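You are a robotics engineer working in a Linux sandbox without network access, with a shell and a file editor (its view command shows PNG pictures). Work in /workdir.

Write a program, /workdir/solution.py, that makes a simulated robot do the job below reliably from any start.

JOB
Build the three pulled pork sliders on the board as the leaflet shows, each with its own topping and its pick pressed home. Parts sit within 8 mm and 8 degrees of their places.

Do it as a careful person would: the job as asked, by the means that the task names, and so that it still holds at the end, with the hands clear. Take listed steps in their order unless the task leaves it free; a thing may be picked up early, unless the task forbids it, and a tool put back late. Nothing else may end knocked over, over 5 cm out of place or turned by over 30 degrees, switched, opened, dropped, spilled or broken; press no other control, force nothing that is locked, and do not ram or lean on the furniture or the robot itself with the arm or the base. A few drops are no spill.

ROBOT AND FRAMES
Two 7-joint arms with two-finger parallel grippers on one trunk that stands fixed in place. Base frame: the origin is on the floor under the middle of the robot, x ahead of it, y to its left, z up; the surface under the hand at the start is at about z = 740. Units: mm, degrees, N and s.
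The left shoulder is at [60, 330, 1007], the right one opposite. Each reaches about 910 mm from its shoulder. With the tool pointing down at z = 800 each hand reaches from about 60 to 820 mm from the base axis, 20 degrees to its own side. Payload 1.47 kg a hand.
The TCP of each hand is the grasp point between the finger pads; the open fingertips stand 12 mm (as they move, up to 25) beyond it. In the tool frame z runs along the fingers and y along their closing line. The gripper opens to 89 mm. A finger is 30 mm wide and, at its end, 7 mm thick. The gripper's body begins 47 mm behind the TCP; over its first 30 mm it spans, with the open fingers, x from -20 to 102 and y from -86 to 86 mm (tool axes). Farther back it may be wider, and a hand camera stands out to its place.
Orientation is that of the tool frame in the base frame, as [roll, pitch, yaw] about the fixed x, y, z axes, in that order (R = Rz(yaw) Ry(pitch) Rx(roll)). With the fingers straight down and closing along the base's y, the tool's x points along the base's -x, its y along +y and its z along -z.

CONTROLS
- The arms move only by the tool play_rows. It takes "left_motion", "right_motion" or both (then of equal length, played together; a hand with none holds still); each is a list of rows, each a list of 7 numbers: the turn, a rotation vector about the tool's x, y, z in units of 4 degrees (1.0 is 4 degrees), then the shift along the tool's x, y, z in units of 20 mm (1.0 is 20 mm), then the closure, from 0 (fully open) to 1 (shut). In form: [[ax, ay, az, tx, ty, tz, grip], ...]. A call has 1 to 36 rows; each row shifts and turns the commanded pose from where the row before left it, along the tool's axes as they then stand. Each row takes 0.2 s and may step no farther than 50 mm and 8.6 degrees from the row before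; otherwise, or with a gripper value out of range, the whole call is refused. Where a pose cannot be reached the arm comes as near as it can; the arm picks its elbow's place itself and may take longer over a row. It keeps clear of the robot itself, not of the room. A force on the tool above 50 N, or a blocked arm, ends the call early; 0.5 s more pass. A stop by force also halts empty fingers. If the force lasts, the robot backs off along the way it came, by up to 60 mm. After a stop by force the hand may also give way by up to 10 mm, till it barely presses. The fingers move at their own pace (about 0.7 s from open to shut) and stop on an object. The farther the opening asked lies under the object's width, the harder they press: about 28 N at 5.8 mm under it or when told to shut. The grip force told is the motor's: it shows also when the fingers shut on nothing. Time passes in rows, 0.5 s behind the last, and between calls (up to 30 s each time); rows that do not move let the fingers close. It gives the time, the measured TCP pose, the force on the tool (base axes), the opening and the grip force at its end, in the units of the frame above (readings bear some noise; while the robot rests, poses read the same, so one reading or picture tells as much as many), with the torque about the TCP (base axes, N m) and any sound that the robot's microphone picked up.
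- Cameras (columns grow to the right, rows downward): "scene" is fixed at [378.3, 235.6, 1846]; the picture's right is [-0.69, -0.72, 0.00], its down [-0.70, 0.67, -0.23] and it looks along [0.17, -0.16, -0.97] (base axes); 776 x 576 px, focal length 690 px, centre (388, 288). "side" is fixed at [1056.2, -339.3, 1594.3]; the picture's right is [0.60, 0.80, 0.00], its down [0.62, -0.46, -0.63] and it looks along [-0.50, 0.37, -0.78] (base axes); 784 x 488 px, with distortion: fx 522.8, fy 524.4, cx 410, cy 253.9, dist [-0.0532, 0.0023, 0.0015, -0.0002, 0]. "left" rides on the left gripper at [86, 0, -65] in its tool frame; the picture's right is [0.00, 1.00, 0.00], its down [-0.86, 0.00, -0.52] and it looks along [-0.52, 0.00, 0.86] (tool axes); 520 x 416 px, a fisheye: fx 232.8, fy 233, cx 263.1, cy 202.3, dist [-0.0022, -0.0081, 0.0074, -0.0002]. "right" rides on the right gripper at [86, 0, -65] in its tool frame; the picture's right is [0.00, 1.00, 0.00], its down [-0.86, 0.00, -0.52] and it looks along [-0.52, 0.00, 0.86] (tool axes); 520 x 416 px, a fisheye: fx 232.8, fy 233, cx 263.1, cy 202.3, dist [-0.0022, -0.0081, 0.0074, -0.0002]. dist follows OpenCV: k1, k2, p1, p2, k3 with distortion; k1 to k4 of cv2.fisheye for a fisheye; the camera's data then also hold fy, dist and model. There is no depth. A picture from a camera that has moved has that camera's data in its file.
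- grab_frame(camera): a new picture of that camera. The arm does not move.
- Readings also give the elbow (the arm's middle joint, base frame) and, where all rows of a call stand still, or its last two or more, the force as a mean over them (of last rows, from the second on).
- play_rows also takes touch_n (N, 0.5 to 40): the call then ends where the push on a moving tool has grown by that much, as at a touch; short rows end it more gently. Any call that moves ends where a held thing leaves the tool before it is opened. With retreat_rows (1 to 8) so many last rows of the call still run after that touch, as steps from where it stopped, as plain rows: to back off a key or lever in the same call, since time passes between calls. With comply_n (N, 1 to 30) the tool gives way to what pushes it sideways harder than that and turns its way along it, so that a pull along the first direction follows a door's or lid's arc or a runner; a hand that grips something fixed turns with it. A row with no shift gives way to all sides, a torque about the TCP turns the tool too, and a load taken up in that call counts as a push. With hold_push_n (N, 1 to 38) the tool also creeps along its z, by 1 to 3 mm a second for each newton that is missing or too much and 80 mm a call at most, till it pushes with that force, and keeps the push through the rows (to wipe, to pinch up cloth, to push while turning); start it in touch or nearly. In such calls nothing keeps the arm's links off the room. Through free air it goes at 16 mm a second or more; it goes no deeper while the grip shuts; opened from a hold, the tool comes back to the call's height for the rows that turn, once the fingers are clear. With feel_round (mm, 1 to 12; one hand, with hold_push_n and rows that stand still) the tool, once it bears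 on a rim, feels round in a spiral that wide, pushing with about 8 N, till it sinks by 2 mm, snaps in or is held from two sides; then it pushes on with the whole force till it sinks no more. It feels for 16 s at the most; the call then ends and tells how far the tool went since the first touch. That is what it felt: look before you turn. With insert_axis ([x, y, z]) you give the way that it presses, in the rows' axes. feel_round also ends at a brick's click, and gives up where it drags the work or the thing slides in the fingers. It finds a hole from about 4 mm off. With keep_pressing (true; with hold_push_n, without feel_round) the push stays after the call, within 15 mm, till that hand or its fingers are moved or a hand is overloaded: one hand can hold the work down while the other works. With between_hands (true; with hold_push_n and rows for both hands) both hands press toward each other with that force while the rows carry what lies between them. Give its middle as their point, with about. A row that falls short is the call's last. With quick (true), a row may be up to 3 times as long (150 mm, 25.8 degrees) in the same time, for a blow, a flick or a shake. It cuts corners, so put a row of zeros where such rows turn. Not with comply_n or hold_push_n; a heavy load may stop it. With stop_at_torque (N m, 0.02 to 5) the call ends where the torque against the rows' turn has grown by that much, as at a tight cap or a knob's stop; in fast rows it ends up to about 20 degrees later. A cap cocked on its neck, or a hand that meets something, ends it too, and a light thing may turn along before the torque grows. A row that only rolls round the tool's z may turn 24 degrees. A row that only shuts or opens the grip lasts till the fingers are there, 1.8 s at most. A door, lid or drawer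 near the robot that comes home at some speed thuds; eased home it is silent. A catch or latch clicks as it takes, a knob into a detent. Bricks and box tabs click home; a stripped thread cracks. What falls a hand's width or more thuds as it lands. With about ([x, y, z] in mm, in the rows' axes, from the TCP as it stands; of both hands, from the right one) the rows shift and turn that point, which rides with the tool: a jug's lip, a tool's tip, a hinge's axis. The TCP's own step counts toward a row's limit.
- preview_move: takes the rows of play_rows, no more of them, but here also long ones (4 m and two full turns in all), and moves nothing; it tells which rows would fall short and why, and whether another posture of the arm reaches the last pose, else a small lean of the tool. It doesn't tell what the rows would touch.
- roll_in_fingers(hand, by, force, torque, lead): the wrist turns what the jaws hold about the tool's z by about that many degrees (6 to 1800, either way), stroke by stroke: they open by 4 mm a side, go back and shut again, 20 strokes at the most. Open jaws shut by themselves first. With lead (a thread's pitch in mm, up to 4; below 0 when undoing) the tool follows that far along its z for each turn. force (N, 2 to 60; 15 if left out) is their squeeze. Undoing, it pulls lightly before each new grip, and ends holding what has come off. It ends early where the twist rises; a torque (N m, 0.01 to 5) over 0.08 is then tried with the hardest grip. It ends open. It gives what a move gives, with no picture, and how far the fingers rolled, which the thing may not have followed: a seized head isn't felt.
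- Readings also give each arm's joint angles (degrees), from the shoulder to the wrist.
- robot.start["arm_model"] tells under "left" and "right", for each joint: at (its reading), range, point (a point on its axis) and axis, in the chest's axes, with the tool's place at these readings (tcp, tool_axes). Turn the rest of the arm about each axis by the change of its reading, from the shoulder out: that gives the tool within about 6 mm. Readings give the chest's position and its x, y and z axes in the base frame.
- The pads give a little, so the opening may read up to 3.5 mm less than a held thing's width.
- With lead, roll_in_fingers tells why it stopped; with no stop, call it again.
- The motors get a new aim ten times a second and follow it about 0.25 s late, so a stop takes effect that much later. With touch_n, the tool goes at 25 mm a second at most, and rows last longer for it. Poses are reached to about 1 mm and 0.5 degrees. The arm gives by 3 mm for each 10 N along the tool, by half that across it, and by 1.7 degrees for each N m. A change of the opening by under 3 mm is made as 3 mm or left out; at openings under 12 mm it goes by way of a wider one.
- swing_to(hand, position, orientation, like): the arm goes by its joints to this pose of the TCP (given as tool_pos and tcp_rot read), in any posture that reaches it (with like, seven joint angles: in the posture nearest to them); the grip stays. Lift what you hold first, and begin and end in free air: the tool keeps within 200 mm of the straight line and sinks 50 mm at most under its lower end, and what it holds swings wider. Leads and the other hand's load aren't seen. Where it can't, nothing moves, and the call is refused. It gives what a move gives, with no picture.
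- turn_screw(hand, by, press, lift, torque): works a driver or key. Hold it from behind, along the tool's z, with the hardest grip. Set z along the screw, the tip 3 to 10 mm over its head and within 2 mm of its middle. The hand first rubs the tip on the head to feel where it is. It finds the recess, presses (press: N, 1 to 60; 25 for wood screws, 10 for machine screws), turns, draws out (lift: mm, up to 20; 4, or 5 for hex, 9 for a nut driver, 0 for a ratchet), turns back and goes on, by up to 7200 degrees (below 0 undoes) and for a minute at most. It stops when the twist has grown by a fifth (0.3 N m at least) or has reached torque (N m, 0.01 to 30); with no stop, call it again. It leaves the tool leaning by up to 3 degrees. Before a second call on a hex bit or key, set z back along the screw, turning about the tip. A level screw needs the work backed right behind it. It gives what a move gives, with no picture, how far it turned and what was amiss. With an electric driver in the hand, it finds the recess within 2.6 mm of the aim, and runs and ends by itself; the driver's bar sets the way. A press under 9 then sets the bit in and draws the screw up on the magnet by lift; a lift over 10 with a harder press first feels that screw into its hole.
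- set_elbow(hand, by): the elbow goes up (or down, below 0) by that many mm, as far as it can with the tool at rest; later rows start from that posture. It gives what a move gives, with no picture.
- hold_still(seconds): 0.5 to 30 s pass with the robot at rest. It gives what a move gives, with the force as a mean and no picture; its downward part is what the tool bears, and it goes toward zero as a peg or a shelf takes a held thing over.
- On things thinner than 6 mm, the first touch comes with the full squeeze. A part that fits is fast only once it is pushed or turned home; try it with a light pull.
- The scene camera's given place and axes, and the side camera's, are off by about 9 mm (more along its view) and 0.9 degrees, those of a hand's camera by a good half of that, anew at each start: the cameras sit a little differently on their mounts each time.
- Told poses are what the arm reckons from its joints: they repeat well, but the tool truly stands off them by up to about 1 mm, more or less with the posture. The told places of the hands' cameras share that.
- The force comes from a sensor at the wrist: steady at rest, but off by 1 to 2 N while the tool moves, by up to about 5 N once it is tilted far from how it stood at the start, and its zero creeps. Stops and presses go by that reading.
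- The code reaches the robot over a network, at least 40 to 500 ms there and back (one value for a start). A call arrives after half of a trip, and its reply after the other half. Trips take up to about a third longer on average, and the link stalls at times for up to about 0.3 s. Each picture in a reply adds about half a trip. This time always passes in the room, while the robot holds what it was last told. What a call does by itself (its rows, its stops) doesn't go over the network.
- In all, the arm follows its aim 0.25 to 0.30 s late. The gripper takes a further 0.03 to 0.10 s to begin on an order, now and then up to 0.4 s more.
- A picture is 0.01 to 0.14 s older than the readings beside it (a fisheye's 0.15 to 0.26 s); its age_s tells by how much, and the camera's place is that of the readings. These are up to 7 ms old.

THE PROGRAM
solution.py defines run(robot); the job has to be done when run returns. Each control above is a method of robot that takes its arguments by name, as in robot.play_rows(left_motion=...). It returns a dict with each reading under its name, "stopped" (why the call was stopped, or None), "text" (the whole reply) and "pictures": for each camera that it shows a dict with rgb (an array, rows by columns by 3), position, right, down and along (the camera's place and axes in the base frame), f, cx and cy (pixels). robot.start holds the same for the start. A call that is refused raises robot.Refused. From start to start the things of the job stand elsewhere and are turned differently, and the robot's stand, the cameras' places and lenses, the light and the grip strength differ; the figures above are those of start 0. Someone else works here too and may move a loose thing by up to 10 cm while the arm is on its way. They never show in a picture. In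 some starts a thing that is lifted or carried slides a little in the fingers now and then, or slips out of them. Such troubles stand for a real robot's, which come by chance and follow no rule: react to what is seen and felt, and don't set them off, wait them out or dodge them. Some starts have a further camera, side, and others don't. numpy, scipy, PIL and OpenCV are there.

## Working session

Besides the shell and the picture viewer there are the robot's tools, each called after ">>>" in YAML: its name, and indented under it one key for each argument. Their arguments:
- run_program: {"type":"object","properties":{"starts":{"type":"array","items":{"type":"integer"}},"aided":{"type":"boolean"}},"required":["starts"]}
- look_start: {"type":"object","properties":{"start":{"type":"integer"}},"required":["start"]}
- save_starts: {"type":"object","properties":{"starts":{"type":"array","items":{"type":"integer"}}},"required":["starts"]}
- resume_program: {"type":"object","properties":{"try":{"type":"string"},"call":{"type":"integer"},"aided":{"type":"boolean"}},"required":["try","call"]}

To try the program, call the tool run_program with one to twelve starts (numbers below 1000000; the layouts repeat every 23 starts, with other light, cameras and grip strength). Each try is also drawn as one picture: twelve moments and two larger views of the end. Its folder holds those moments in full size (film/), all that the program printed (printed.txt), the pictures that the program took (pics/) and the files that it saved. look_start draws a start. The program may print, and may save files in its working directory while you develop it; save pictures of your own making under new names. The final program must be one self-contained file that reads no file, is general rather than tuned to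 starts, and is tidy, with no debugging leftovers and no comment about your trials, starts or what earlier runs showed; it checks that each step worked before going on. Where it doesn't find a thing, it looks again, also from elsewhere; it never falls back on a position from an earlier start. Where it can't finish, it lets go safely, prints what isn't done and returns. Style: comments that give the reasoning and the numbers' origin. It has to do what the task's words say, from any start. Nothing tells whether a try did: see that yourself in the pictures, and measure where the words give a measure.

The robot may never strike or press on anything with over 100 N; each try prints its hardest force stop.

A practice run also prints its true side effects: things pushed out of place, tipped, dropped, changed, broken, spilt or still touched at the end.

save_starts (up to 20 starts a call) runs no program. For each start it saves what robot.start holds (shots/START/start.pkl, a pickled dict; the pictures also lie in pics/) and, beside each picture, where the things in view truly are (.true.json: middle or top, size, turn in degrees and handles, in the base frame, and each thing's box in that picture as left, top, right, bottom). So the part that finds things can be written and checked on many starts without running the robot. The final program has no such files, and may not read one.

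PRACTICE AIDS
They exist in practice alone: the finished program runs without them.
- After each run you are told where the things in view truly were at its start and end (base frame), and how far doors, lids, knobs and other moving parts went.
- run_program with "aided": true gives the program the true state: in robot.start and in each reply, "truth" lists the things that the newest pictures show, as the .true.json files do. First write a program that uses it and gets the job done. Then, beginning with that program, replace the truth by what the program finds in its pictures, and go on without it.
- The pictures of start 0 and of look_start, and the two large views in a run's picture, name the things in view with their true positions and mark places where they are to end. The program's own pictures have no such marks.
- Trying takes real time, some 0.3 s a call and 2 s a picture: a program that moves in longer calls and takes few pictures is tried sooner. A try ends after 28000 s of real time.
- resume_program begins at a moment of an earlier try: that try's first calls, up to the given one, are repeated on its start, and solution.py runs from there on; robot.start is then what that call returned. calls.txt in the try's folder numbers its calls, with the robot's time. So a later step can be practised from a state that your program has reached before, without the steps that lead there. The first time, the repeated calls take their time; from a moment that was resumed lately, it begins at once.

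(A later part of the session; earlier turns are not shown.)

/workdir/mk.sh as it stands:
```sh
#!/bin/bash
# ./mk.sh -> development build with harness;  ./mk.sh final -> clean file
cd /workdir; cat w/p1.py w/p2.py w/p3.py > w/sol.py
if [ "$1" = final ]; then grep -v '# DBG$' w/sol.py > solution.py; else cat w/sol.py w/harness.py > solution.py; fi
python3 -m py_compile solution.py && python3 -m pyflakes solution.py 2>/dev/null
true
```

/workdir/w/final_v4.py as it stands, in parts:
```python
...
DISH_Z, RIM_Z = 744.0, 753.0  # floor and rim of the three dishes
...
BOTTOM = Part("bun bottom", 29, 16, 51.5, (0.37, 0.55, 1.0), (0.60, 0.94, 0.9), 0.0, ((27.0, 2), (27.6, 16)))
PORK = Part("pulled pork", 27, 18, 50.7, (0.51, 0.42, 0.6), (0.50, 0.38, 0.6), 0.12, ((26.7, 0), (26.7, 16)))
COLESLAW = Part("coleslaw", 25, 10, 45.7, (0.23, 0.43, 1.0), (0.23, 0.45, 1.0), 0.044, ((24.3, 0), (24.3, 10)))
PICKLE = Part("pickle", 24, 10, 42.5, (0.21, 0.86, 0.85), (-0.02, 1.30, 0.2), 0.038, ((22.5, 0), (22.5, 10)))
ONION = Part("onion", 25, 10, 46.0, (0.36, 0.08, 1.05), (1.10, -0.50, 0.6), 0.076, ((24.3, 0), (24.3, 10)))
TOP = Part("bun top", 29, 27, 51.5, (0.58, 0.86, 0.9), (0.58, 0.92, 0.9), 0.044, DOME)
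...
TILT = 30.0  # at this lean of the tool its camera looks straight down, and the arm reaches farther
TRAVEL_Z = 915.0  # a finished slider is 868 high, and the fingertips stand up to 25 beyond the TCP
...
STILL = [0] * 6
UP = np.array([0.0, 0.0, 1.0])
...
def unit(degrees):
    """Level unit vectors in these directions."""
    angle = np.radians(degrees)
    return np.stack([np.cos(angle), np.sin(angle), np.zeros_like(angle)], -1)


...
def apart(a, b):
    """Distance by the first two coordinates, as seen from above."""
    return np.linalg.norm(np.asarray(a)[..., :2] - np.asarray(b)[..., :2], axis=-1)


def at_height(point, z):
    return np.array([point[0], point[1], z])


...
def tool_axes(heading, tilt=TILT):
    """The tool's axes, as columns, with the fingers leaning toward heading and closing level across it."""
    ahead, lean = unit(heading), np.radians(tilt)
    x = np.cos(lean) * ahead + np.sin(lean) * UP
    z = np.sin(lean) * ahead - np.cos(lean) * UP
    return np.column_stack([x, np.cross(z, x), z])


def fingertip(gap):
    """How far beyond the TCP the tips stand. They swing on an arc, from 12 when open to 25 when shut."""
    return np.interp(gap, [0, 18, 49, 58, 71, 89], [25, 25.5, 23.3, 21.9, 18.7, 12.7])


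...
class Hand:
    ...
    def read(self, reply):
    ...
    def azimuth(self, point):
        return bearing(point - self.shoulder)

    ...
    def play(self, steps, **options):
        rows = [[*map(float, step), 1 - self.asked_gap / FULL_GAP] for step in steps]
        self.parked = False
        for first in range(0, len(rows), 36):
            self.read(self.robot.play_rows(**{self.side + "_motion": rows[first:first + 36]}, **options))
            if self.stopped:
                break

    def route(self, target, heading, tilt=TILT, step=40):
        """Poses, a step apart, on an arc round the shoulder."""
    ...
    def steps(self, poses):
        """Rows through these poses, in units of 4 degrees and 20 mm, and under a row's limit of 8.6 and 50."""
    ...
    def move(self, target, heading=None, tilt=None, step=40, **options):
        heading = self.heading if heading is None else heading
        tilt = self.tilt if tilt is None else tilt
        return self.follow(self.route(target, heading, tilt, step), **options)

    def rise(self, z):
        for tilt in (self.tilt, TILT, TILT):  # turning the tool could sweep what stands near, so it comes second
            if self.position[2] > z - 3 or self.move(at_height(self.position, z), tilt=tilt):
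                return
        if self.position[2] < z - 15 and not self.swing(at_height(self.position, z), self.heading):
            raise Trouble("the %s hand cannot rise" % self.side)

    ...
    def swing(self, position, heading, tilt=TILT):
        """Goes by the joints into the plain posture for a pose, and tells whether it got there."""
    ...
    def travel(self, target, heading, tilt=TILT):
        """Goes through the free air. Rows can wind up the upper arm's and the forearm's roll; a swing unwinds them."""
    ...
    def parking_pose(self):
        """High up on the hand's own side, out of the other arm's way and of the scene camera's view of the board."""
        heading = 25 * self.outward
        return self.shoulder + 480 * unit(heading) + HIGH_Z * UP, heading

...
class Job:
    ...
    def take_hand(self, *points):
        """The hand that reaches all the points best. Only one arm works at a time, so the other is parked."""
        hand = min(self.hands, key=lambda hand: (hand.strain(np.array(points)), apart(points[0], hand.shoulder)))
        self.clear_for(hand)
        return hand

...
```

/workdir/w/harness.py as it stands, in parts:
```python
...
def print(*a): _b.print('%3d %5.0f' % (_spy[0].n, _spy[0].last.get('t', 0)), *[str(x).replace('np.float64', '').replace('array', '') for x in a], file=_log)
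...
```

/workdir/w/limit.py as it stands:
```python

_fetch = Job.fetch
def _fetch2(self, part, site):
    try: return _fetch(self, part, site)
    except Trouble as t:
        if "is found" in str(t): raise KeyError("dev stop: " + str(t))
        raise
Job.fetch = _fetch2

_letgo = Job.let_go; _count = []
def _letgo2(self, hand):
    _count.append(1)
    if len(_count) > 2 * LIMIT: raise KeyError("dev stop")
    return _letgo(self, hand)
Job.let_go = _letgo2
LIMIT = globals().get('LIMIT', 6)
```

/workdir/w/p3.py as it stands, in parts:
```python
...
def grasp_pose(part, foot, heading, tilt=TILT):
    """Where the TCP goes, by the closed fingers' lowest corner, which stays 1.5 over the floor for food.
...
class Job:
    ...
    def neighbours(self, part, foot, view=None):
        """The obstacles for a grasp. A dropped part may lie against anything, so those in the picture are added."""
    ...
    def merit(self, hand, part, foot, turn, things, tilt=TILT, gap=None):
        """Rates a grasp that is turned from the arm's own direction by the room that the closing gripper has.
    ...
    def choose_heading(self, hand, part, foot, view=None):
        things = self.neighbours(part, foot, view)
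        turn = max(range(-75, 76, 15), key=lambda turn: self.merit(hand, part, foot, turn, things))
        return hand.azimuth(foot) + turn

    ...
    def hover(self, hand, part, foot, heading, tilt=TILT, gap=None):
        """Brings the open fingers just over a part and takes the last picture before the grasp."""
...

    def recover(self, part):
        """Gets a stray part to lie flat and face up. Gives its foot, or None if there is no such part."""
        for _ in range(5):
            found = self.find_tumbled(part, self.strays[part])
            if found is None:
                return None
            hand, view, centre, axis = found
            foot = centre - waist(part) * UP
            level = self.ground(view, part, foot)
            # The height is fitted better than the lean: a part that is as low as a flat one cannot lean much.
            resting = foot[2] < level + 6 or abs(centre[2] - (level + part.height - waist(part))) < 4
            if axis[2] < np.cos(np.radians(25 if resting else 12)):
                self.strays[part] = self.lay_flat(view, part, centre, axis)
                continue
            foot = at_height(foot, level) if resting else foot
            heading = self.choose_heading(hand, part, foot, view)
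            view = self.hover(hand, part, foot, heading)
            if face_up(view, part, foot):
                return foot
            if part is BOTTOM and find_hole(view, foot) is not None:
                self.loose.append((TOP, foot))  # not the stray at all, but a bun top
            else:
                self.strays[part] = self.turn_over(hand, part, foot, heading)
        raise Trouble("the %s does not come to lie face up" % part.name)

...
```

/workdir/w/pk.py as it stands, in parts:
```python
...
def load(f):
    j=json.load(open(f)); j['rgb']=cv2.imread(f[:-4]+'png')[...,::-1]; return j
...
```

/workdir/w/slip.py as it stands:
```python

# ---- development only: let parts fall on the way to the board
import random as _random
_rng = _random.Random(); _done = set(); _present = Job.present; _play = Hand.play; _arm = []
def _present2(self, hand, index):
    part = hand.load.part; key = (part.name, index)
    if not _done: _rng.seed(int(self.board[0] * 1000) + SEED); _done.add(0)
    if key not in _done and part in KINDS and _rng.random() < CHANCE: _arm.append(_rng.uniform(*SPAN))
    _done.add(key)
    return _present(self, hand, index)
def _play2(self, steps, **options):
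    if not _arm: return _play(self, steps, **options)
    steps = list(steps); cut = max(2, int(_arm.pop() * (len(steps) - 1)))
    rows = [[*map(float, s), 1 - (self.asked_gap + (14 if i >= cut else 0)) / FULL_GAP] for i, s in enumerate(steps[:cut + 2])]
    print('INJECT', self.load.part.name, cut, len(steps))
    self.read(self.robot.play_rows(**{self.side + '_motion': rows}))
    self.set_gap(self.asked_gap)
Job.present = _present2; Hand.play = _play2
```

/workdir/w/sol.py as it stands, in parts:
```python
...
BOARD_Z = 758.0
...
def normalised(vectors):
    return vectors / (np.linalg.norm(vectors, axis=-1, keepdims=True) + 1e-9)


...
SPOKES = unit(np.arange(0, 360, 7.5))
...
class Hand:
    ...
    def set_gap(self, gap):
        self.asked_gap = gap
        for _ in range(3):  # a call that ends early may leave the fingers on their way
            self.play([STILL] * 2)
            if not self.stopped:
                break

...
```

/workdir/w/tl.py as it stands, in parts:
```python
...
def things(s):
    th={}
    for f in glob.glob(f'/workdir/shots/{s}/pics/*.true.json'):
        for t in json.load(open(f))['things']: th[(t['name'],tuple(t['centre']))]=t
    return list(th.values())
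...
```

View /workdir/w/a.png

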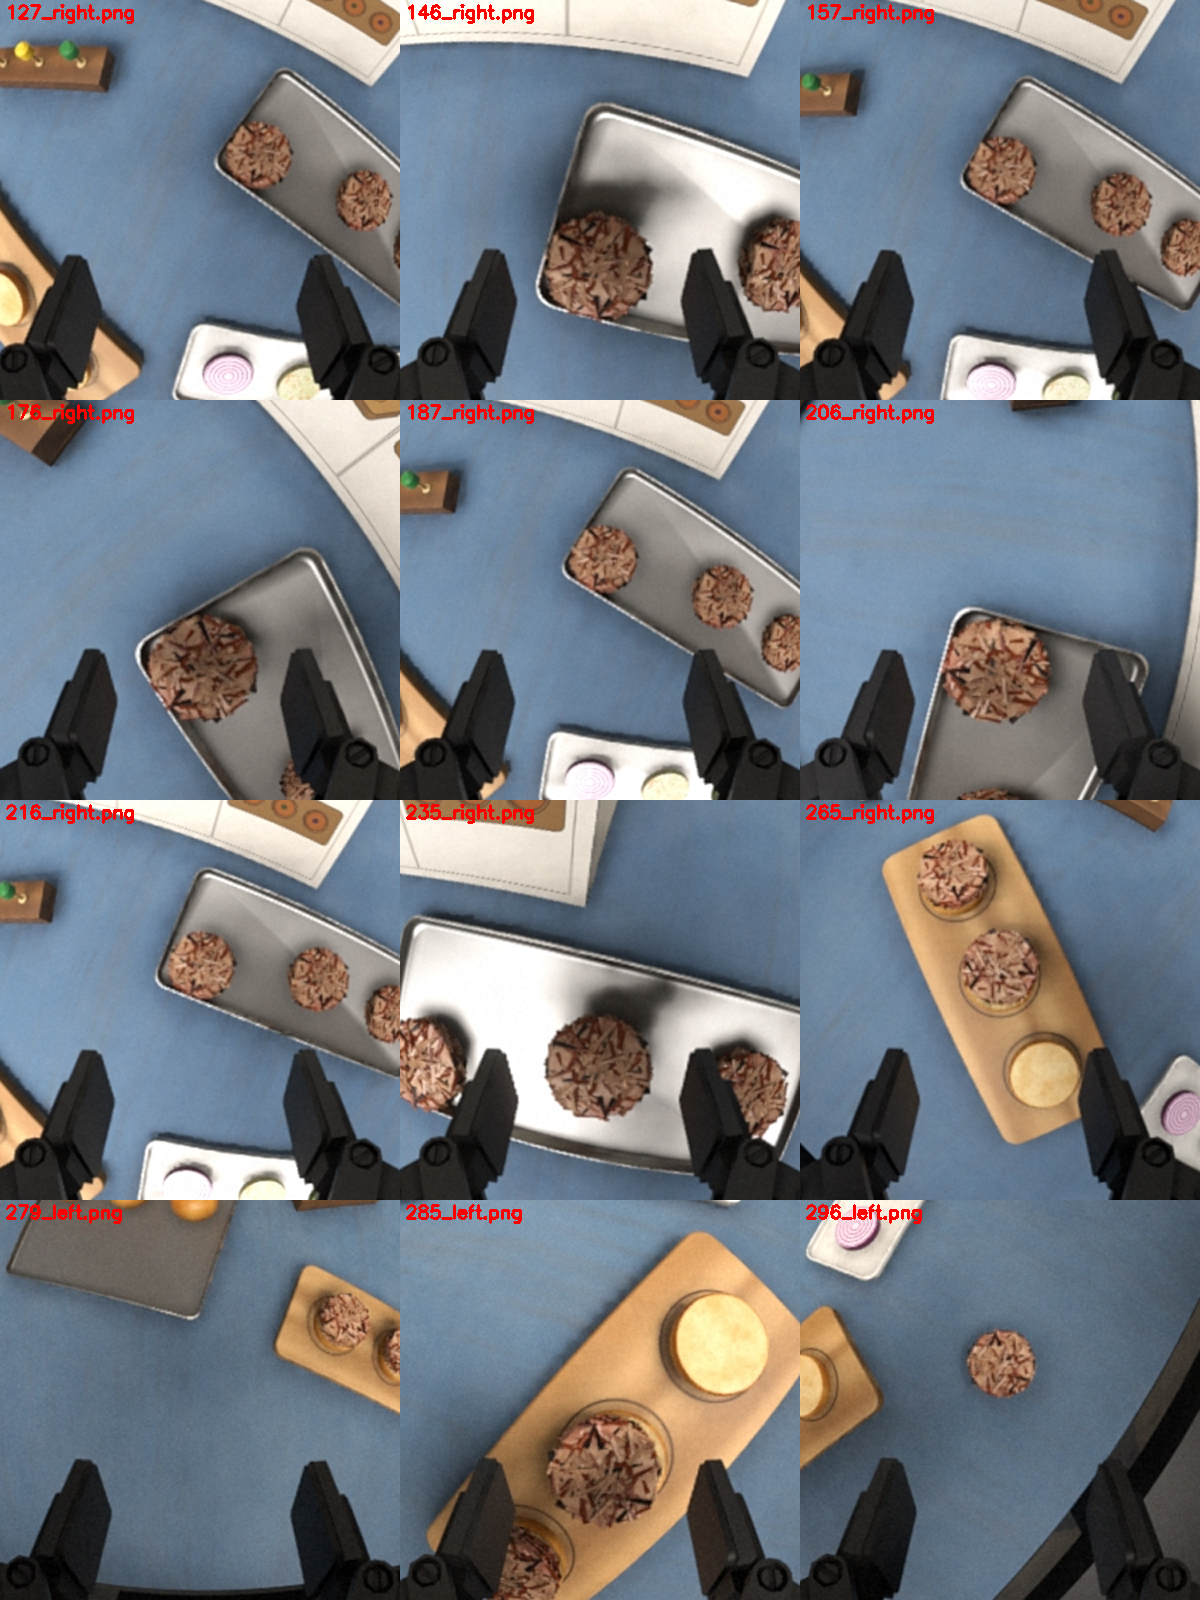

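```bash
cd /workdir && sed -n 92,110p runs/100_start372/calls.txt; cat w/pk.py | head -40; ls runs | tail -3
```

```text
92 153.8 s play_rows
93 153.9 s grab_frame
94 156.9 s play_rows
95 158.2 s play_rows
96 161.1 s play_rows
97 161.2 s grab_frame
98 162.9 s play_rows
99 164.0 s play_rows
100 166.7 s play_rows
101 167.9 s play_rows
102 169.4 s play_rows
103 170.7 s play_rows
104 170.8 s grab_frame
105 173.8 s play_rows
106 174.0 s grab_frame
107 175.7 s play_rows
108 177.1 s play_rows
109 177.3 s grab_frame
110 180.5 s play_rows
# usage: pk.py RUN_startN CALL|auto "stacks"|auto "python line" : resume build at the picks' phase, with injected drops
import sys,glob,json,re,cv2,numpy as np,pickle,base64,subprocess,os
sys.path.insert(0,'/workdir/w'); subprocess.run(['/workdir/mk.sh']); from sol import *
run=sys.argv[1]
def load(f):
    j=json.load(open(f)); j['rgb']=cv2.imread(f[:-4]+'png')[...,::-1]; return j
F=sorted(glob.glob(f'/workdir/runs/{run}/pics/*.json'),key=lambda f:int(re.search(r'(\d+)_\w+.json',f)[1]))
F=[f for f in F if '/000_' not in f]; cams=''.join(f.split('_')[-1][0] for f in F)
G=[int(l.split()[0]) for l in open(f'/workdir/runs/{run}/calls.txt') if 'grab_frame' in l]
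call=G[-16] if sys.argv[2]=='auto' else int(sys.argv[2])
stacks=[['bun bottom','pulled pork',t,'bun top'] for t in ('coleslaw','pickle','onion')]
if sys.argv[3]!='auto':
    for i in eval(sys.argv[3]): stacks[i].append(PICKS[i].name)
cache=f'/workdir/w/cache_{run}.pkl'
if not os.path.exists(cache):
    k=cams.index('rrrrrrllllll'); board=spot_board(View(load(F[0])))-[0,0,180]; mounts={}
    for side,V in (('right',F[k:k+6]),('left',F[k+6:k+12])):
        V=[View(load(f)) for f in V]
        board=fit_board(V[0],board); mounts[side],board=calibrate(V[1:],[fit_board(v,board) for v in V[1:]])
    pickle.dump((board,mounts),open(cache,'wb'))
board,mounts=pickle.load(open(cache,'rb'))
S=pickle.load(open(f"/workdir/shots/{run.split('start')[1]}/start.pkl",'rb'))
st=dict(board=board.tolist(),stacks=stacks,mounts=[mounts['left'].tolist(),mounts['right'].tolist()],model=S['arm_model'],chest=S['chest position'],call=call)
src=open('/workdir/w/res.py').read(); tpl=src[src.index("f'''")+4:src.index("'''+(open")]
line=sys.argv[4]
open('/workdir/solution.py','a').write(tpl.replace('{base64.b64encode(pickle.dumps(st))!r}',repr(base64.b64encode(pickle.dumps(st))))+open('/workdir/w/slip.py').read()+(open(line).read() if line.endswith('.py') else line)+'\n'+open('/workdir/w/limit.py').read())
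print('call',call)
100_start370
100_start371
100_start372
```

```bash
cd /workdir && cat > solution.py <<'EOF'
def run(robot):
    s = robot.start
    print(s["right_finger_gap"], s["right_finger_force"], s["right_tool_pos"])
    for gap in (47, 43, 38, 0):
        r = robot.play_rows(right_motion=[[0]*6+[1-gap/89]]*4)
        print(gap, r["right_finger_gap"], r["right_finger_force"], r.get("heard"))
    r = robot.play_rows(right_motion=[[0]*6+[1-68/89]]*4)
    r = robot.play_rows(right_motion=[[0,0,0,0.5,0,-0.866,1-68/89]]*4)
    robot.grab_frame(camera="right")
EOF
```

```text
(no output)
```

>>> resume_program:
  try: "100_start372"
  call: 95
  aided: true

```text
start 372: the program ran to its end; ended at 168 s after 7 calls; force stops 0; side effects: none; picture: runs/101_start372/film.png
truly, at the start (base frame, mm): slider board middle [615.0, 73.0, 749.0], turned -169.0 degrees; bun bottom middle [552.0, 430.0, 752.0], turned -92.0 degrees; pulled pork portion middle [711.0, -147.0, 753.0], turned -75.0 degrees; coleslaw portion middle [527.0, -235.0, 749.0], turned -72.0 degrees; bun top middle [646.0, 426.0, 757.0], turned -92.0 degrees; bun bottom middle [549.0, 345.0, 752.0], turned -92.0 degrees; pulled pork portion middle [733.0, -229.0, 753.0], turned -75.0 degrees; pickle slice middle [551.0, -309.0, 749.0], turned -72.0 degrees; bun top middle [643.0, 342.0, 757.0], turned -92.0 degrees; bun bottom middle [546.0, 260.0, 752.0], turned -92.0 degrees; pulled pork portion middle [755.0, -311.0, 753.0], turned -75.0 degrees; onion slice middle [503.0, -160.0, 749.0], turned -72.0 degrees; bun top middle [640.0, 257.0, 757.0], turned -92.0 degrees; yellow pick middle [803.0, 5.0, 777.0], turned -90.0 degrees; green pick middle [802.0,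 -40.0, 777.0], turned -90.0 degrees; purple pick middle [803.0, 50.0, 777.0], turned -90.0 degrees
truly, at the end (base frame, mm): slider board middle [615.0, 73.0, 749.0], turned -169.0 degrees; bun bottom middle [527.0, 55.0, 766.0], turned -132.0 degrees; pulled pork portion middle [711.0, -147.0, 753.0], turned -75.0 degrees; coleslaw portion middle [527.0, -235.0, 749.0], turned -72.0 degrees; bun top middle [646.0, 426.0, 757.0], turned -92.0 degrees; bun bottom middle [614.0, 73.0, 766.0], turned -119.0 degrees; pulled pork portion middle [733.0, -229.0, 753.0], turned -75.0 degrees; pickle slice middle [551.0, -309.0, 749.0], turned -72.0 degrees; bun top middle [643.0, 342.0, 757.0], turned -92.0 degrees; bun bottom middle [701.0, 91.0, 766.0], turned -103.0 degrees; pulled pork portion middle [755.0, -311.0, 753.0], turned -75.0 degrees; onion slice middle [503.0, -160.0, 749.0], turned -72.0 degrees; bun top middle [640.0, 257.0, 757.0], turned -92.0 degrees; yellow pick middle [803.0, 5.0, 777.0], turned -90.0 degrees; green pick middle [802.0, -40.0, 777.0], turned -90.0 degrees; purple pick middle [803.0, 50.0, 777.0], turned -90.0 degrees
52.7 3.9 [708.9, -148.2, 774.1]
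47 51.7 11.4 None
43 50.7 18.9 None
38 50.7 19.0 None
0 50.7 18.8 None
```

```bash
cd /workdir && cp w/final_v4.py solution.py && python3 - <<'EOF'
import glob,re,collections,os
seen={}
for d in sorted(glob.glob('runs/*_start*')):
    src=open(d+'/solution.py').read() if os.path.exists(d+'/solution.py') else ''
    t=''
    for f in ('log.txt','printed.txt'):
        if os.path.exists(d+'/'+f): t+=open(d+'/'+f).read()
    if 'are built' not in t and 'Stopped' not in t: continue
    lines=t.split('\n'); out=[]; inj=False
    for l in lines:
        if 'INJECT' in l: inj=True
        m=re.search(r'the ([a-z ]+) slipped',l)
        if m:
            if not inj: out.append(m[1])
            inj=False
    s=int(d.split('start')[1]); seen[s]=(d.split('/')[1],out)
c=collections.Counter(p for _,o in seen.values() for p in o)
print(len(seen),'starts;',sum(bool(o) for _,o in seen.values()),'with slips',c)
print([(s,o) for s,(d,o) in sorted(seen.items()) if o])
EOF
```

```text
106 starts; 34 with slips Counter({'pickle': 14, 'pulled pork': 10, 'coleslaw': 8, 'bun top': 8, 'onion': 7, 'bun bottom': 7, 'green pick': 2})
[(3, ['pulled pork', 'pickle']), (12, ['coleslaw', 'pickle']), (13, ['coleslaw', 'pickle', 'pickle', 'pulled pork']), (15, ['pulled pork']), (17, ['onion', 'onion', 'coleslaw', 'onion']), (30, ['bun top', 'bun top', 'bun top', 'bun top']), (33, ['bun bottom']), (206, ['pulled pork']), (239, ['bun bottom']), (305, ['bun bottom']), (310, ['pulled pork']), (311, ['pulled pork', 'pulled pork', 'pickle', 'bun top']), (318, ['onion', 'coleslaw']), (321, ['pickle']), (323, ['onion']), (325, ['bun bottom']), (326, ['pickle']), (327, ['pickle']), (329, ['coleslaw', 'onion']), (334, ['bun bottom']), (339, ['coleslaw', 'bun top', 'green pick']), (346, ['pickle']), (349, ['bun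 top', 'green pick']), (350, ['pickle']), (351, ['pickle']), (354, ['pulled pork', 'pulled pork', 'coleslaw']), (355, ['coleslaw']), (357, ['bun bottom']), (360, ['pickle']), (362, ['pulled pork']), (363, ['bun bottom']), (368, ['pickle']), (371, ['onion', 'bun top']), (372, ['pickle'])]
```

```bash
cd /workdir && grep -l "no clean hold\|met something" runs/*/log.txt runs/*/printed.txt | tail -20; for f in $(grep -l "no clean hold" runs/0[6-9]*/log.txt); do echo $f $(grep -h settling $f | awk '{print $4"/"$5}' | head -8); done; echo; python3 - <<'EOF'
import glob,re,numpy as np
F=[]
for f in glob.glob('runs/0[7-9]*/log.txt'):
    last=None
    for l in open(f):
        m=re.search(r' grip ([\d.]+) ([\d.]+)',l)
        if m and float(m[1])>20: F.append((float(m[1]),float(m[2])))
F=np.array(F); print(len(F),np.percentile(F[:,1],[0,5,50,95,99,100]))
print(sum(open(f).read().count('INJECT') for f in glob.glob('runs/0[6-9]*/log.txt')))
EOF
```

```text
runs/096_start351/log.txt
runs/096_start353/log.txt
runs/098_start354/log.txt
runs/015_start12/printed.txt
runs/015_start13/printed.txt
runs/015_start15/printed.txt
runs/020_start7/printed.txt
runs/027_start12/printed.txt
runs/028_start17/printed.txt
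runs/030_start17/printed.txt
runs/036_start30/printed.txt
runs/037_start33/printed.txt
runs/046_start234/printed.txt
runs/047_start216/printed.txt
runs/047_start225/printed.txt
runs/057_start251/printed.txt
runs/059_start251/printed.txt
runs/070_start311/printed.txt
runs/077_start332/printed.txt
runs/100_start362/printed.txt
runs/096_start349/log.txt 0.0/22.9 0.0/22.3 0.0/22.7 0.0/22.9
runs/096_start350/log.txt 0.0/20.6 0.0/21.7 0.0/21.2 0.0/21.7 0.0/20.8 0.0/20.8 0.0/20.7 0.0/21.1
runs/096_start351/log.txt 0.0/20.7 0.0/20.9 0.0/21.2 0.0/21.1
runs/096_start353/log.txt 0.0/22.5 0.0/23.2 0.0/22.9 0.0/22.7 0.0/22.8 0.0/23.1 0.0/22.1 0.0/22.7
runs/098_start354/log.txt 0.0/22.2 0.0/22.6 0.0/22.5 0.0/22.8

281 [0.9  1.4  2.7  5.4  6.18 6.9 ]
51
```

```bash
cd /workdir && cat > w/d1.py <<'EOF'

def run(robot):
    np.set_printoptions(precision=1, suppress=True)
    job = Job(robot)
    for hand in job.hands: hand.swing(*hand.parking_pose())
    names = {"bun bottom": BOTTOM, "pulled pork portion": PORK, "coleslaw portion": COLESLAW, "pickle slice": PICKLE, "onion slice": ONION, "bun top": TOP}
    truth = robot.grab_frame(camera="scene")["truth"]
    done = set()
    for t in truth:
        part = names.get(t["name"])
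        if part is None or part in done: continue
        done.add(part)
        foot = at_height(t["centre"], DISH_Z)
        hand = job.take_hand(foot)
        heading = hand.azimuth(foot)
        hand.asked_gap = 14
        corner = foot + part.height * UP
        target = corner - tool_axes(heading) @ [-15, 0, fingertip(14)]
        hand.travel(at_height(target, TRAVEL_Z), heading)
        for turn in (200, 20):
            target = corner - tool_axes(heading) @ [-15, 0, fingertip(14)]
            hand.move(target + 7 * UP)
            rest = hand.force.copy()
            hand.move(target - 5 * UP, step=1, touch_n=1.5)
            print(part.name, "touch", hand.position - target, hand.force - rest, hand.stopped[:30])
            hand.move(hand.position + 12 * unit(heading + turn), step=3)
            print("   dragged", hand.position - target, hand.force - rest)
            hand.move(hand.position + 25 * UP)
            now = min((q for q in robot.grab_frame(camera=hand.side)["truth"] if q["name"] == t["name"]), key=lambda q: apart(q["centre"], corner))
            print("   moved", np.subtract(now["centre"], corner)[:2], "asked", 12 * unit(heading + turn)[:2], now["tilt"])
            corner = at_height(now["centre"], corner[2])
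        hand.rise(TRAVEL_Z)
EOF
cat w/final_v4.py w/d1.py > solution.py
```

```text
(no output)
```

>>> run_program:
  starts: [362]
  aided: true

```text
start 362: the program ran to its end; ended at 137 s after 79 calls; force stops 0; side effects: none; picture: runs/102_start362/film.png
truly, at the start (base frame, mm): slider board middle [519.0, 100.0, 749.0], turned 68.0 degrees; bun bottom middle [670.0, 530.0, 752.0], turned -107.0 degrees; pulled pork portion middle [767.0, -88.0, 753.0], turned -101.0 degrees; coleslaw portion middle [558.0, -207.0, 749.0], turned -81.0 degrees; bun top middle [760.0, 502.0, 757.0], turned -107.0 degrees; bun bottom middle [645.0, 449.0, 752.0], turned -107.0 degrees; pulled pork portion middle [751.0, -171.0, 753.0], turned -101.0 degrees; pickle slice middle [570.0, -284.0, 749.0], turned -81.0 degrees; bun top middle [734.0, 421.0, 757.0], turned -107.0 degrees; bun bottom middle [620.0, 368.0, 752.0], turned -107.0 degrees; pulled pork portion middle [735.0, -255.0, 753.0], turned -101.0 degrees; onion slice middle [545.0, -130.0, 749.0], turned -81.0 degrees; bun top middle [709.0, 340.0, 757.0], turned -107.0 degrees; yellow pick middle [742.0, 154.0, 777.0], turned -74.0 degrees; green pick middle [754.0, 111.0, 777.0], turned -74.0 degrees; purple pick middle [729.0, 197.0, 777.0], turned -74.0 degrees
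truly, at the end (base frame, mm): slider board middle [519.0, 100.0, 749.0], turned 68.0 degrees; bun bottom middle [667.0, 528.0, 752.0], turned -107.0 degrees; pulled pork portion middle [764.0, -90.0, 753.0], turned -100.0 degrees; coleslaw portion middle [552.0, -210.0, 749.0], turned -81.0 degrees; bun top middle [759.0, 502.0, 757.0], turned -107.0 degrees; bun bottom middle [645.0, 449.0, 752.0], turned -107.0 degrees; pulled pork portion middle [751.0, -171.0, 753.0], turned -101.0 degrees; pickle slice middle [568.0, -285.0, 749.0], turned -81.0 degrees; bun top middle [734.0, 421.0, 757.0], turned -107.0 degrees; bun bottom middle [620.0, 368.0, 752.0], turned -107.0 degrees; pulled pork portion middle [735.0, -255.0, 753.0], turned -101.0 degrees; onion slice middle [545.0, -130.0, 749.0], turned -81.0 degrees; bun top middle [709.0, 340.0, 757.0], turned -107.0 degrees; yellow pick middle [742.0, 154.0, 777.0], turned -74.0 degrees; green pick middle [754.0, 111.0, 777.0], turned -74.0 degrees; purple pick middle [729.0, 197.0, 777.0], turned -74.0 degrees
bun bottom touch [-0.3 -0.2 -1.7] [ 0.  -0.3  0.2] stopped in row 11 (left hand):
   dragged [-9.4 -7.3 -1.5] [ 0.1 -0.3  0.2]
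   moved [-3. -2.] asked [-9.4 -7.4] 0
bun bottom touch [ 0.   0.1 -1.6] [0.  0.  0.6] stopped in row 11 (left hand):
   dragged [ 9.9  8.  -1.3] [0.3 0.  0.1]
   moved [0. 0.] asked [9.4 7.4] 0
pulled pork touch [ 0.2  0.7 -0.2] [-0.7  0.2 -0.2] stopped in row 10 (right hand)
   dragged [-9.2 -7.5 -0.2] [0.4 0.5 0.7]
   moved [-4. -3.] asked [-9.3 -7.5] 0
pulled pork touch [ 0.1 -0.3  0. ] [0.1 0.3 0.1] stopped in row 9 (right hand):
   dragged [ 9.5  7.5 -0.2] [ 0.2  0.  -0.3]
   moved [1. 1.] asked [9.3 7.5] 0
coleslaw touch [ 0.5 -0.2 -0.3] [0.  0.1 0.8] stopped in row 11 (right hand)
   dragged [-10.1  -6.6  -0.2] [ 0.4  0.  -0.2]
   moved [-6. -3.] asked [-10.   -6.7] 0
coleslaw touch [-0.2 -0.1 -0.4] [0.3 0.2 0.9] stopped in row 10 (right hand)
   dragged [9.8 6.2 0. ] [0.2 0.1 0.3]
   moved [0. 0.] asked [10.   6.7] 0
bun top touch [-0.3 -0.9 -2. ] [-0.2  0.1  0.2] stopped in row 11 (left hand):
   dragged [-10.  -7.  -2.] [ 0.1  0.3 -0.1]
   moved [-1.  0.] asked [-10.   -6.7] 0
bun top touch [-0.5  0.  -2.4] [0.1 0.  0.1] stopped in row 11 (left hand):
   dragged [10.1  6.9 -2.1] [ 0.   0.1 -0.3]
   moved [0. 0.] asked [10.   6.7] 0
pickle touch [ 0.4 -0.2 -0.5] [-0.4 -0.2  0.4] stopped in row 10 (right hand)
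   dragged [-10.4  -5.3  -0.1] [ 0.2 -0.2  0. ]
   moved [-3. -1.] asked [-10.9  -5.1] 0
pickle touch [-0.4 -0.5 -0.4] [-0.2 -0.2  0.7] stopped in row 10 (right hand)
   dragged [11.2  4.9  0.1] [-0.1  0.3  0.3]
   moved [1. 0.] asked [10.9  5.1] 0
onion touch [-0.1 -0.8 -0.1] [ 0.1 -0.3  0.4] stopped in row 9 (right hand):
   dragged [-9.1 -7.8  0.2] [ 0.4 -0.2 -0.3]
   moved [-1.  0.] asked [-8.9 -8.1] 0
onion touch [ 0.  -0.  -0.2] [ 0.1 -0.2  1. ] stopped in row 9 (right hand):
   dragged [8.6 8.5 0.1] [ 0.  -0.4  0. ]
   moved [1. 0.] asked [8.9 8.1] 0
```

```bash
cd /workdir && python3 - <<'EOF'
s=open('w/d1.py').read()
s=s.replace("for turn in (200, 20):","for turn, mode in ((200, 0), (20, 0), (160, 1), (-20, 1)):")
s=s.replace("""            hand.move(hand.position + 12 * unit(heading + turn), step=3)
""","""            if mode: hand.play(hand.steps(hand.route(hand.position + 12 * unit(heading + turn), heading, TILT, 2)), hold_push_n=2)
            else:
                hand.play([*hand.steps([(hand.position - 1.5 * UP, hand.axes)]), STILL]); print("   pressed", hand.position - target, hand.force - rest)
                hand.move(hand.position + 12 * unit(heading + turn) - 1.0 * UP, step=3)
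""")
s=s.replace('print(part.name, "touch", hand.position - target, hand.force - rest, hand.stopped[:30])','print(part.name, mode, "touch", (hand.position - target)[2].round(1))')
open('w/d1.py','w').write(s)
EOF
cat w/final_v4.py w/d1.py > solution.py
```

```text
(no output)
```

>>> run_program:
  starts: [362]
  aided: true

```text
start 362: the program ran to its end; ended at 256 s after 156 calls; force stops 0; side effects: none; picture: runs/103_start362/film.png
truly, at the start (base frame, mm): slider board middle [519.0, 100.0, 749.0], turned 68.0 degrees; bun bottom middle [670.0, 530.0, 752.0], turned -107.0 degrees; pulled pork portion middle [767.0, -88.0, 753.0], turned -101.0 degrees; coleslaw portion middle [558.0, -207.0, 749.0], turned -81.0 degrees; bun top middle [760.0, 502.0, 757.0], turned -107.0 degrees; bun bottom middle [645.0, 449.0, 752.0], turned -107.0 degrees; pulled pork portion middle [751.0, -171.0, 753.0], turned -101.0 degrees; pickle slice middle [570.0, -284.0, 749.0], turned -81.0 degrees; bun top middle [734.0, 421.0, 757.0], turned -107.0 degrees; bun bottom middle [620.0, 368.0, 752.0], turned -107.0 degrees; pulled pork portion middle [735.0, -255.0, 753.0], turned -101.0 degrees; onion slice middle [545.0, -130.0, 749.0], turned -81.0 degrees; bun top middle [709.0, 340.0, 757.0], turned -107.0 degrees; yellow pick middle [742.0, 154.0, 777.0], turned -74.0 degrees; green pick middle [754.0, 111.0, 777.0], turned -74.0 degrees; purple pick middle [729.0, 197.0, 777.0], turned -74.0 degrees
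truly, at the end (base frame, mm): slider board middle [519.0, 100.0, 749.0], turned 68.0 degrees; bun bottom middle [666.0, 530.0, 752.0], turned -107.0 degrees; pulled pork portion middle [767.0, -88.0, 753.0], turned -101.0 degrees; coleslaw portion middle [561.0, -208.0, 749.0], turned -81.0 degrees; bun top middle [755.0, 501.0, 757.0], turned -108.0 degrees; bun bottom middle [645.0, 449.0, 752.0], turned -107.0 degrees; pulled pork portion middle [751.0, -171.0, 753.0], turned -101.0 degrees; pickle slice middle [568.0, -282.0, 749.0], turned -80.0 degrees; bun top middle [734.0, 421.0, 757.0], turned -107.0 degrees; bun bottom middle [620.0, 368.0, 752.0], turned -107.0 degrees; pulled pork portion middle [735.0, -255.0, 753.0], turned -101.0 degrees; onion slice middle [544.0, -130.0, 749.0], turned -81.0 degrees; bun top middle [709.0, 340.0, 757.0], turned -107.0 degrees; yellow pick middle [742.0, 154.0, 777.0], turned -74.0 degrees; green pick middle [754.0, 111.0, 777.0], turned -74.0 degrees; purple pick middle [729.0, 197.0, 777.0], turned -74.0 degrees
  1.  -0.4] [-0.1 -0.2  1.2]
   dragged [-8.5 -6.5 -0.7] [1.  0.9 2.6]
   moved [-9. -7.] asked [-9.3 -7.5] 0
pulled pork 0 touch -0.3
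   pressed [ 0.5 -0.2 -0.4] [-0.7  0.2  1.8]
   dragged [ 8.9  5.9 -0.6] [-0.9 -1.3  3.6]
   moved [8. 6.] asked [9.3 7.5] 0
pulled pork 1 touch -0.1
   dragged [-9.4  1.5 -0.5] [ 1.9 -0.1  3.7]
   moved [-9.  1.] asked [-12.    0.2] 0
pulled pork 1 touch -0.1
   dragged [12.2 -0.3 -0.1] [-0.5 -0.1  1.5]
   moved [10.  0.] asked [12.  -0.2] 0
coleslaw 0 touch -0.1
   pressed [-0.4  0.1 -0.3] [-0.5 -0.2  2.2]
   dragged [-9.7 -7.  -0.6] [1.  0.6 3.7]
   moved [-10.  -6.] asked [-10.   -6.7] 0
coleslaw 0 touch -0.2
   pressed [ 0.1  0.3 -0.4] [ 0.  -0.4  1.8]
   dragged [ 9.3  5.9 -0.6] [-2.3 -1.2  5.2]
   moved [10.  6.] asked [10.   6.7] 0
coleslaw 1 touch -0.1
   dragged [-8.1  1.5 -0.4] [ 1.6 -0.3  4.3]
   moved [-7.  0.] asked [-11.9   1.3] 0
coleslaw 1 touch -0.3
   dragged [12.3 -0.8 -0.2] [-0.1  0.4 -0.2]
   moved [10. -1.] asked [11.9 -1.3] 0
bun top 0 touch -2.2
   pressed [ 0.7 -0.1 -2.8] [0.2 0.  1.1]
   dragged [-10.1  -6.7  -4.1] [-0.3 -0.3  2.5]
   moved [-9. -5.] asked [-10.   -6.7] 0
bun top 0 touch -2.3
   pressed [ 0.1  0.2 -3.3] [ 0.  -0.1  1.4]
   dragged [ 9.5  6.5 -3.9] [-0.2 -0.3  1.3]
   moved [7. 4.] asked [10.   6.7] 0
bun top 1 touch -2.5
   dragged [-10.8   2.3  -4.3] [ 0.6 -0.4  1.5]
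   moved [-7.  1.] asked [-11.9   1.3] 0
bun top 1 touch -2.4
   dragged [12.2 -1.1 -2.7] [ 0.   0.2 -0.1]
   moved [ 4. -1.] asked [11.9 -1.3] 0
pickle 0 touch -0.3
   pressed [-0.9  0.6 -0.9] [0.5 0.3 1.2]
   dragged [-11.2  -4.8  -1.4] [1.2 0.4 2.8]
   moved [-9. -4.] asked [-10.9  -5.1] 0
pickle 0 touch -0.4
   pressed [ 0.1  0.9 -0.9] [-0.1 -0.4  2.2]
   dragged [11.   6.4 -1.5] [-0.6 -0.1  3.2]
   moved [8. 5.] asked [10.9  5.1] 0
pickle 1 touch -0.4
   dragged [-8.5  2.6 -1.5] [ 1.2 -0.4  3.2]
   moved [-6.  2.] asked [-11.6   3.1] 0
pickle 1 touch -0.3
   dragged [12.3 -3.2 -0.9] [0.1 0.8 1.1]
   moved [ 5. -1.] asked [11.6 -3.1] 0
onion 0 touch -0.2
   pressed [-0.1 -0.2 -0.4] [ 0.9 -0.1  3.2]
   dragged [-8.7 -7.5 -0.5] [1.8 1.1 5.3]
   moved [-8. -7.] asked [-8.9 -8.1] 0
onion 0 touch -0.1
   pressed [ 0.   0.4 -0.3] [0.9 0.1 2.9]
   dragged [ 7.9  7.5 -0.4] [-1.6 -1.1  6.2]
   moved [7. 6.] asked [8.9 8.1] 0
onion 1 touch -0.4
   dragged [-8.1  0.1 -0.6] [1.7 0.3 3.9]
   moved [-9.  1.] asked [-12.   -0.5] 0
onion 1 touch -0.1
   dragged [11.6  0.9 -0.2] [0.7 0.2 0.6]
   moved [9. 0.] asked [12.   0.5] 0
```

```bash
cd /workdir && python3 - <<'EOF'
def sub(f, a, b):
    s = open(f).read()
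    assert s.count(a) == 1, (f, a, s.count(a))
    open(f, 'w').write(s.replace(a, b))
sub('w/p3.py', '''    def recover(self, part):
        """Gets a stray part to lie flat and face up. Gives its foot, or None if there is no such part."""
        for _ in range(5):
''', '''    def draw_clear(self, hand, part, foot, heading, things):
        """Slides a hemmed-in part by 16 toward free floor, with the fingertips resting on it. Gives its new foot."""
        shift = max(16 * SPOKES, key=lambda shift: (apart(foot + shift, things) - things[:, 2]).min())
        print("  drawing", shift)  # DBG
        self.hover(hand, part, foot, heading, gap=14)
        top = grasp_pose(part, foot + part.height * UP, heading)
        hand.move(top + 6 * UP)
        hand.move(top - 6 * UP, step=1, touch_n=1.5)
        pressed = hand.position - 1.8 * UP  # after a touch the tool barely presses; this makes it 2 to 4 N
        hand.play(hand.steps([(pressed + share * shift, hand.axes) for share in np.linspace(0, 1, 7)]))
        print("  drawn", hand.position - top, hand.force)  # DBG
        return foot + shift

    def recover(self, part):
        """Gets a stray part to lie flat, free and face up. Gives its foot, or None if there is no such part."""
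        for attempt in range(7):
''')
sub('w/p3.py', '''            heading = self.choose_heading(hand, part, foot, view)
            view = self.hover(hand, part, foot, heading)
            if face_up''', '''            heading, things = self.choose_heading(hand, part, foot, view), self.neighbours(part, foot, view)
            # With under 1 of room, as in a dish's corner, the fingers would pinch the rim too and dent the part.
            cramped = self.merit(hand, part, foot, heading - hand.azimuth(foot), things) < -2
            print("  room %.1f" % self.merit(hand, part, foot, heading - hand.azimuth(foot), things), level, resting)  # DBG
            if cramped and resting and level < BOARD_Z and attempt < 3:
                self.strays[part] = self.draw_clear(hand, part, foot, heading, things)
                continue
            view = self.hover(hand, part, foot, heading)
            if face_up''')
EOF
cat > w/slip3.py <<'EOF'

# ---- development only: let end parts fall in the corner of their dish
import random as _random
_fetch0 = Job.fetch; _once = set(); _rng = _random.Random(); _T = []
_family = {"bun bottom": "b", "pulled pork portion": "p", "coleslaw portion": "t", "pickle slice": "t", "onion slice": "t", "bun top": "u"}
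def _fetch3(self, part, site):
    if not _T: _T.extend(t for t in self.robot.start["truth"] if t["name"] in _family); _rng.seed(int(self.board[0] * 1000))
    hand = _fetch0(self, part, site)
    src = hand.load.source
    t = min(_T, key=lambda t: apart(t["centre"], src))
    row = [q for q in _T if _family[q["name"]] == _family[t["name"]]]
    key = tuple(t["centre"])
    if part in KINDS and len(row) == 3 and apart(t["centre"], src) < 5 and key not in _once:
        _once.add(key)
        out = at_height(np.subtract(t["centre"], np.mean([q["centre"] for q in row], 0)), 0)
        if np.linalg.norm(out) > 40:
            out = normalised(out); side = np.cross(out, UP)
            if part in (BOTTOM, TOP):
                buns = np.mean([q["centre"] for q in _T if _family[q["name"]] in "bu"], 0)
                side = side * np.sign(side @ (src - buns))
            else: side = side * _rng.choice([-1, 1])
            a, b = _rng.uniform(*SPAN), _rng.uniform(*SPAN)
            print('INJECT', part.name, round(a), round(b))
            hand.move(hand.position + 12 * UP, step=6); hand.move(hand.position + a * out + b * side, step=10)
            gap = hand.asked_gap
            hand.set_gap(gap + 14); hand.play([STILL] * 2)
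            hand.move(hand.position + 30 * UP, step=10); hand.set_gap(gap)
    return hand
Job.fetch = _fetch3
EOF
./mk.sh; cat w/slip3.py >> solution.py; echo "KINDS=PARTS[:6]; SPAN=(11, 22); LIMIT=14" >> solution.py; cat w/limit.py >> solution.py; python3 -m py_compile solution.py
```

```text
(no output)
```

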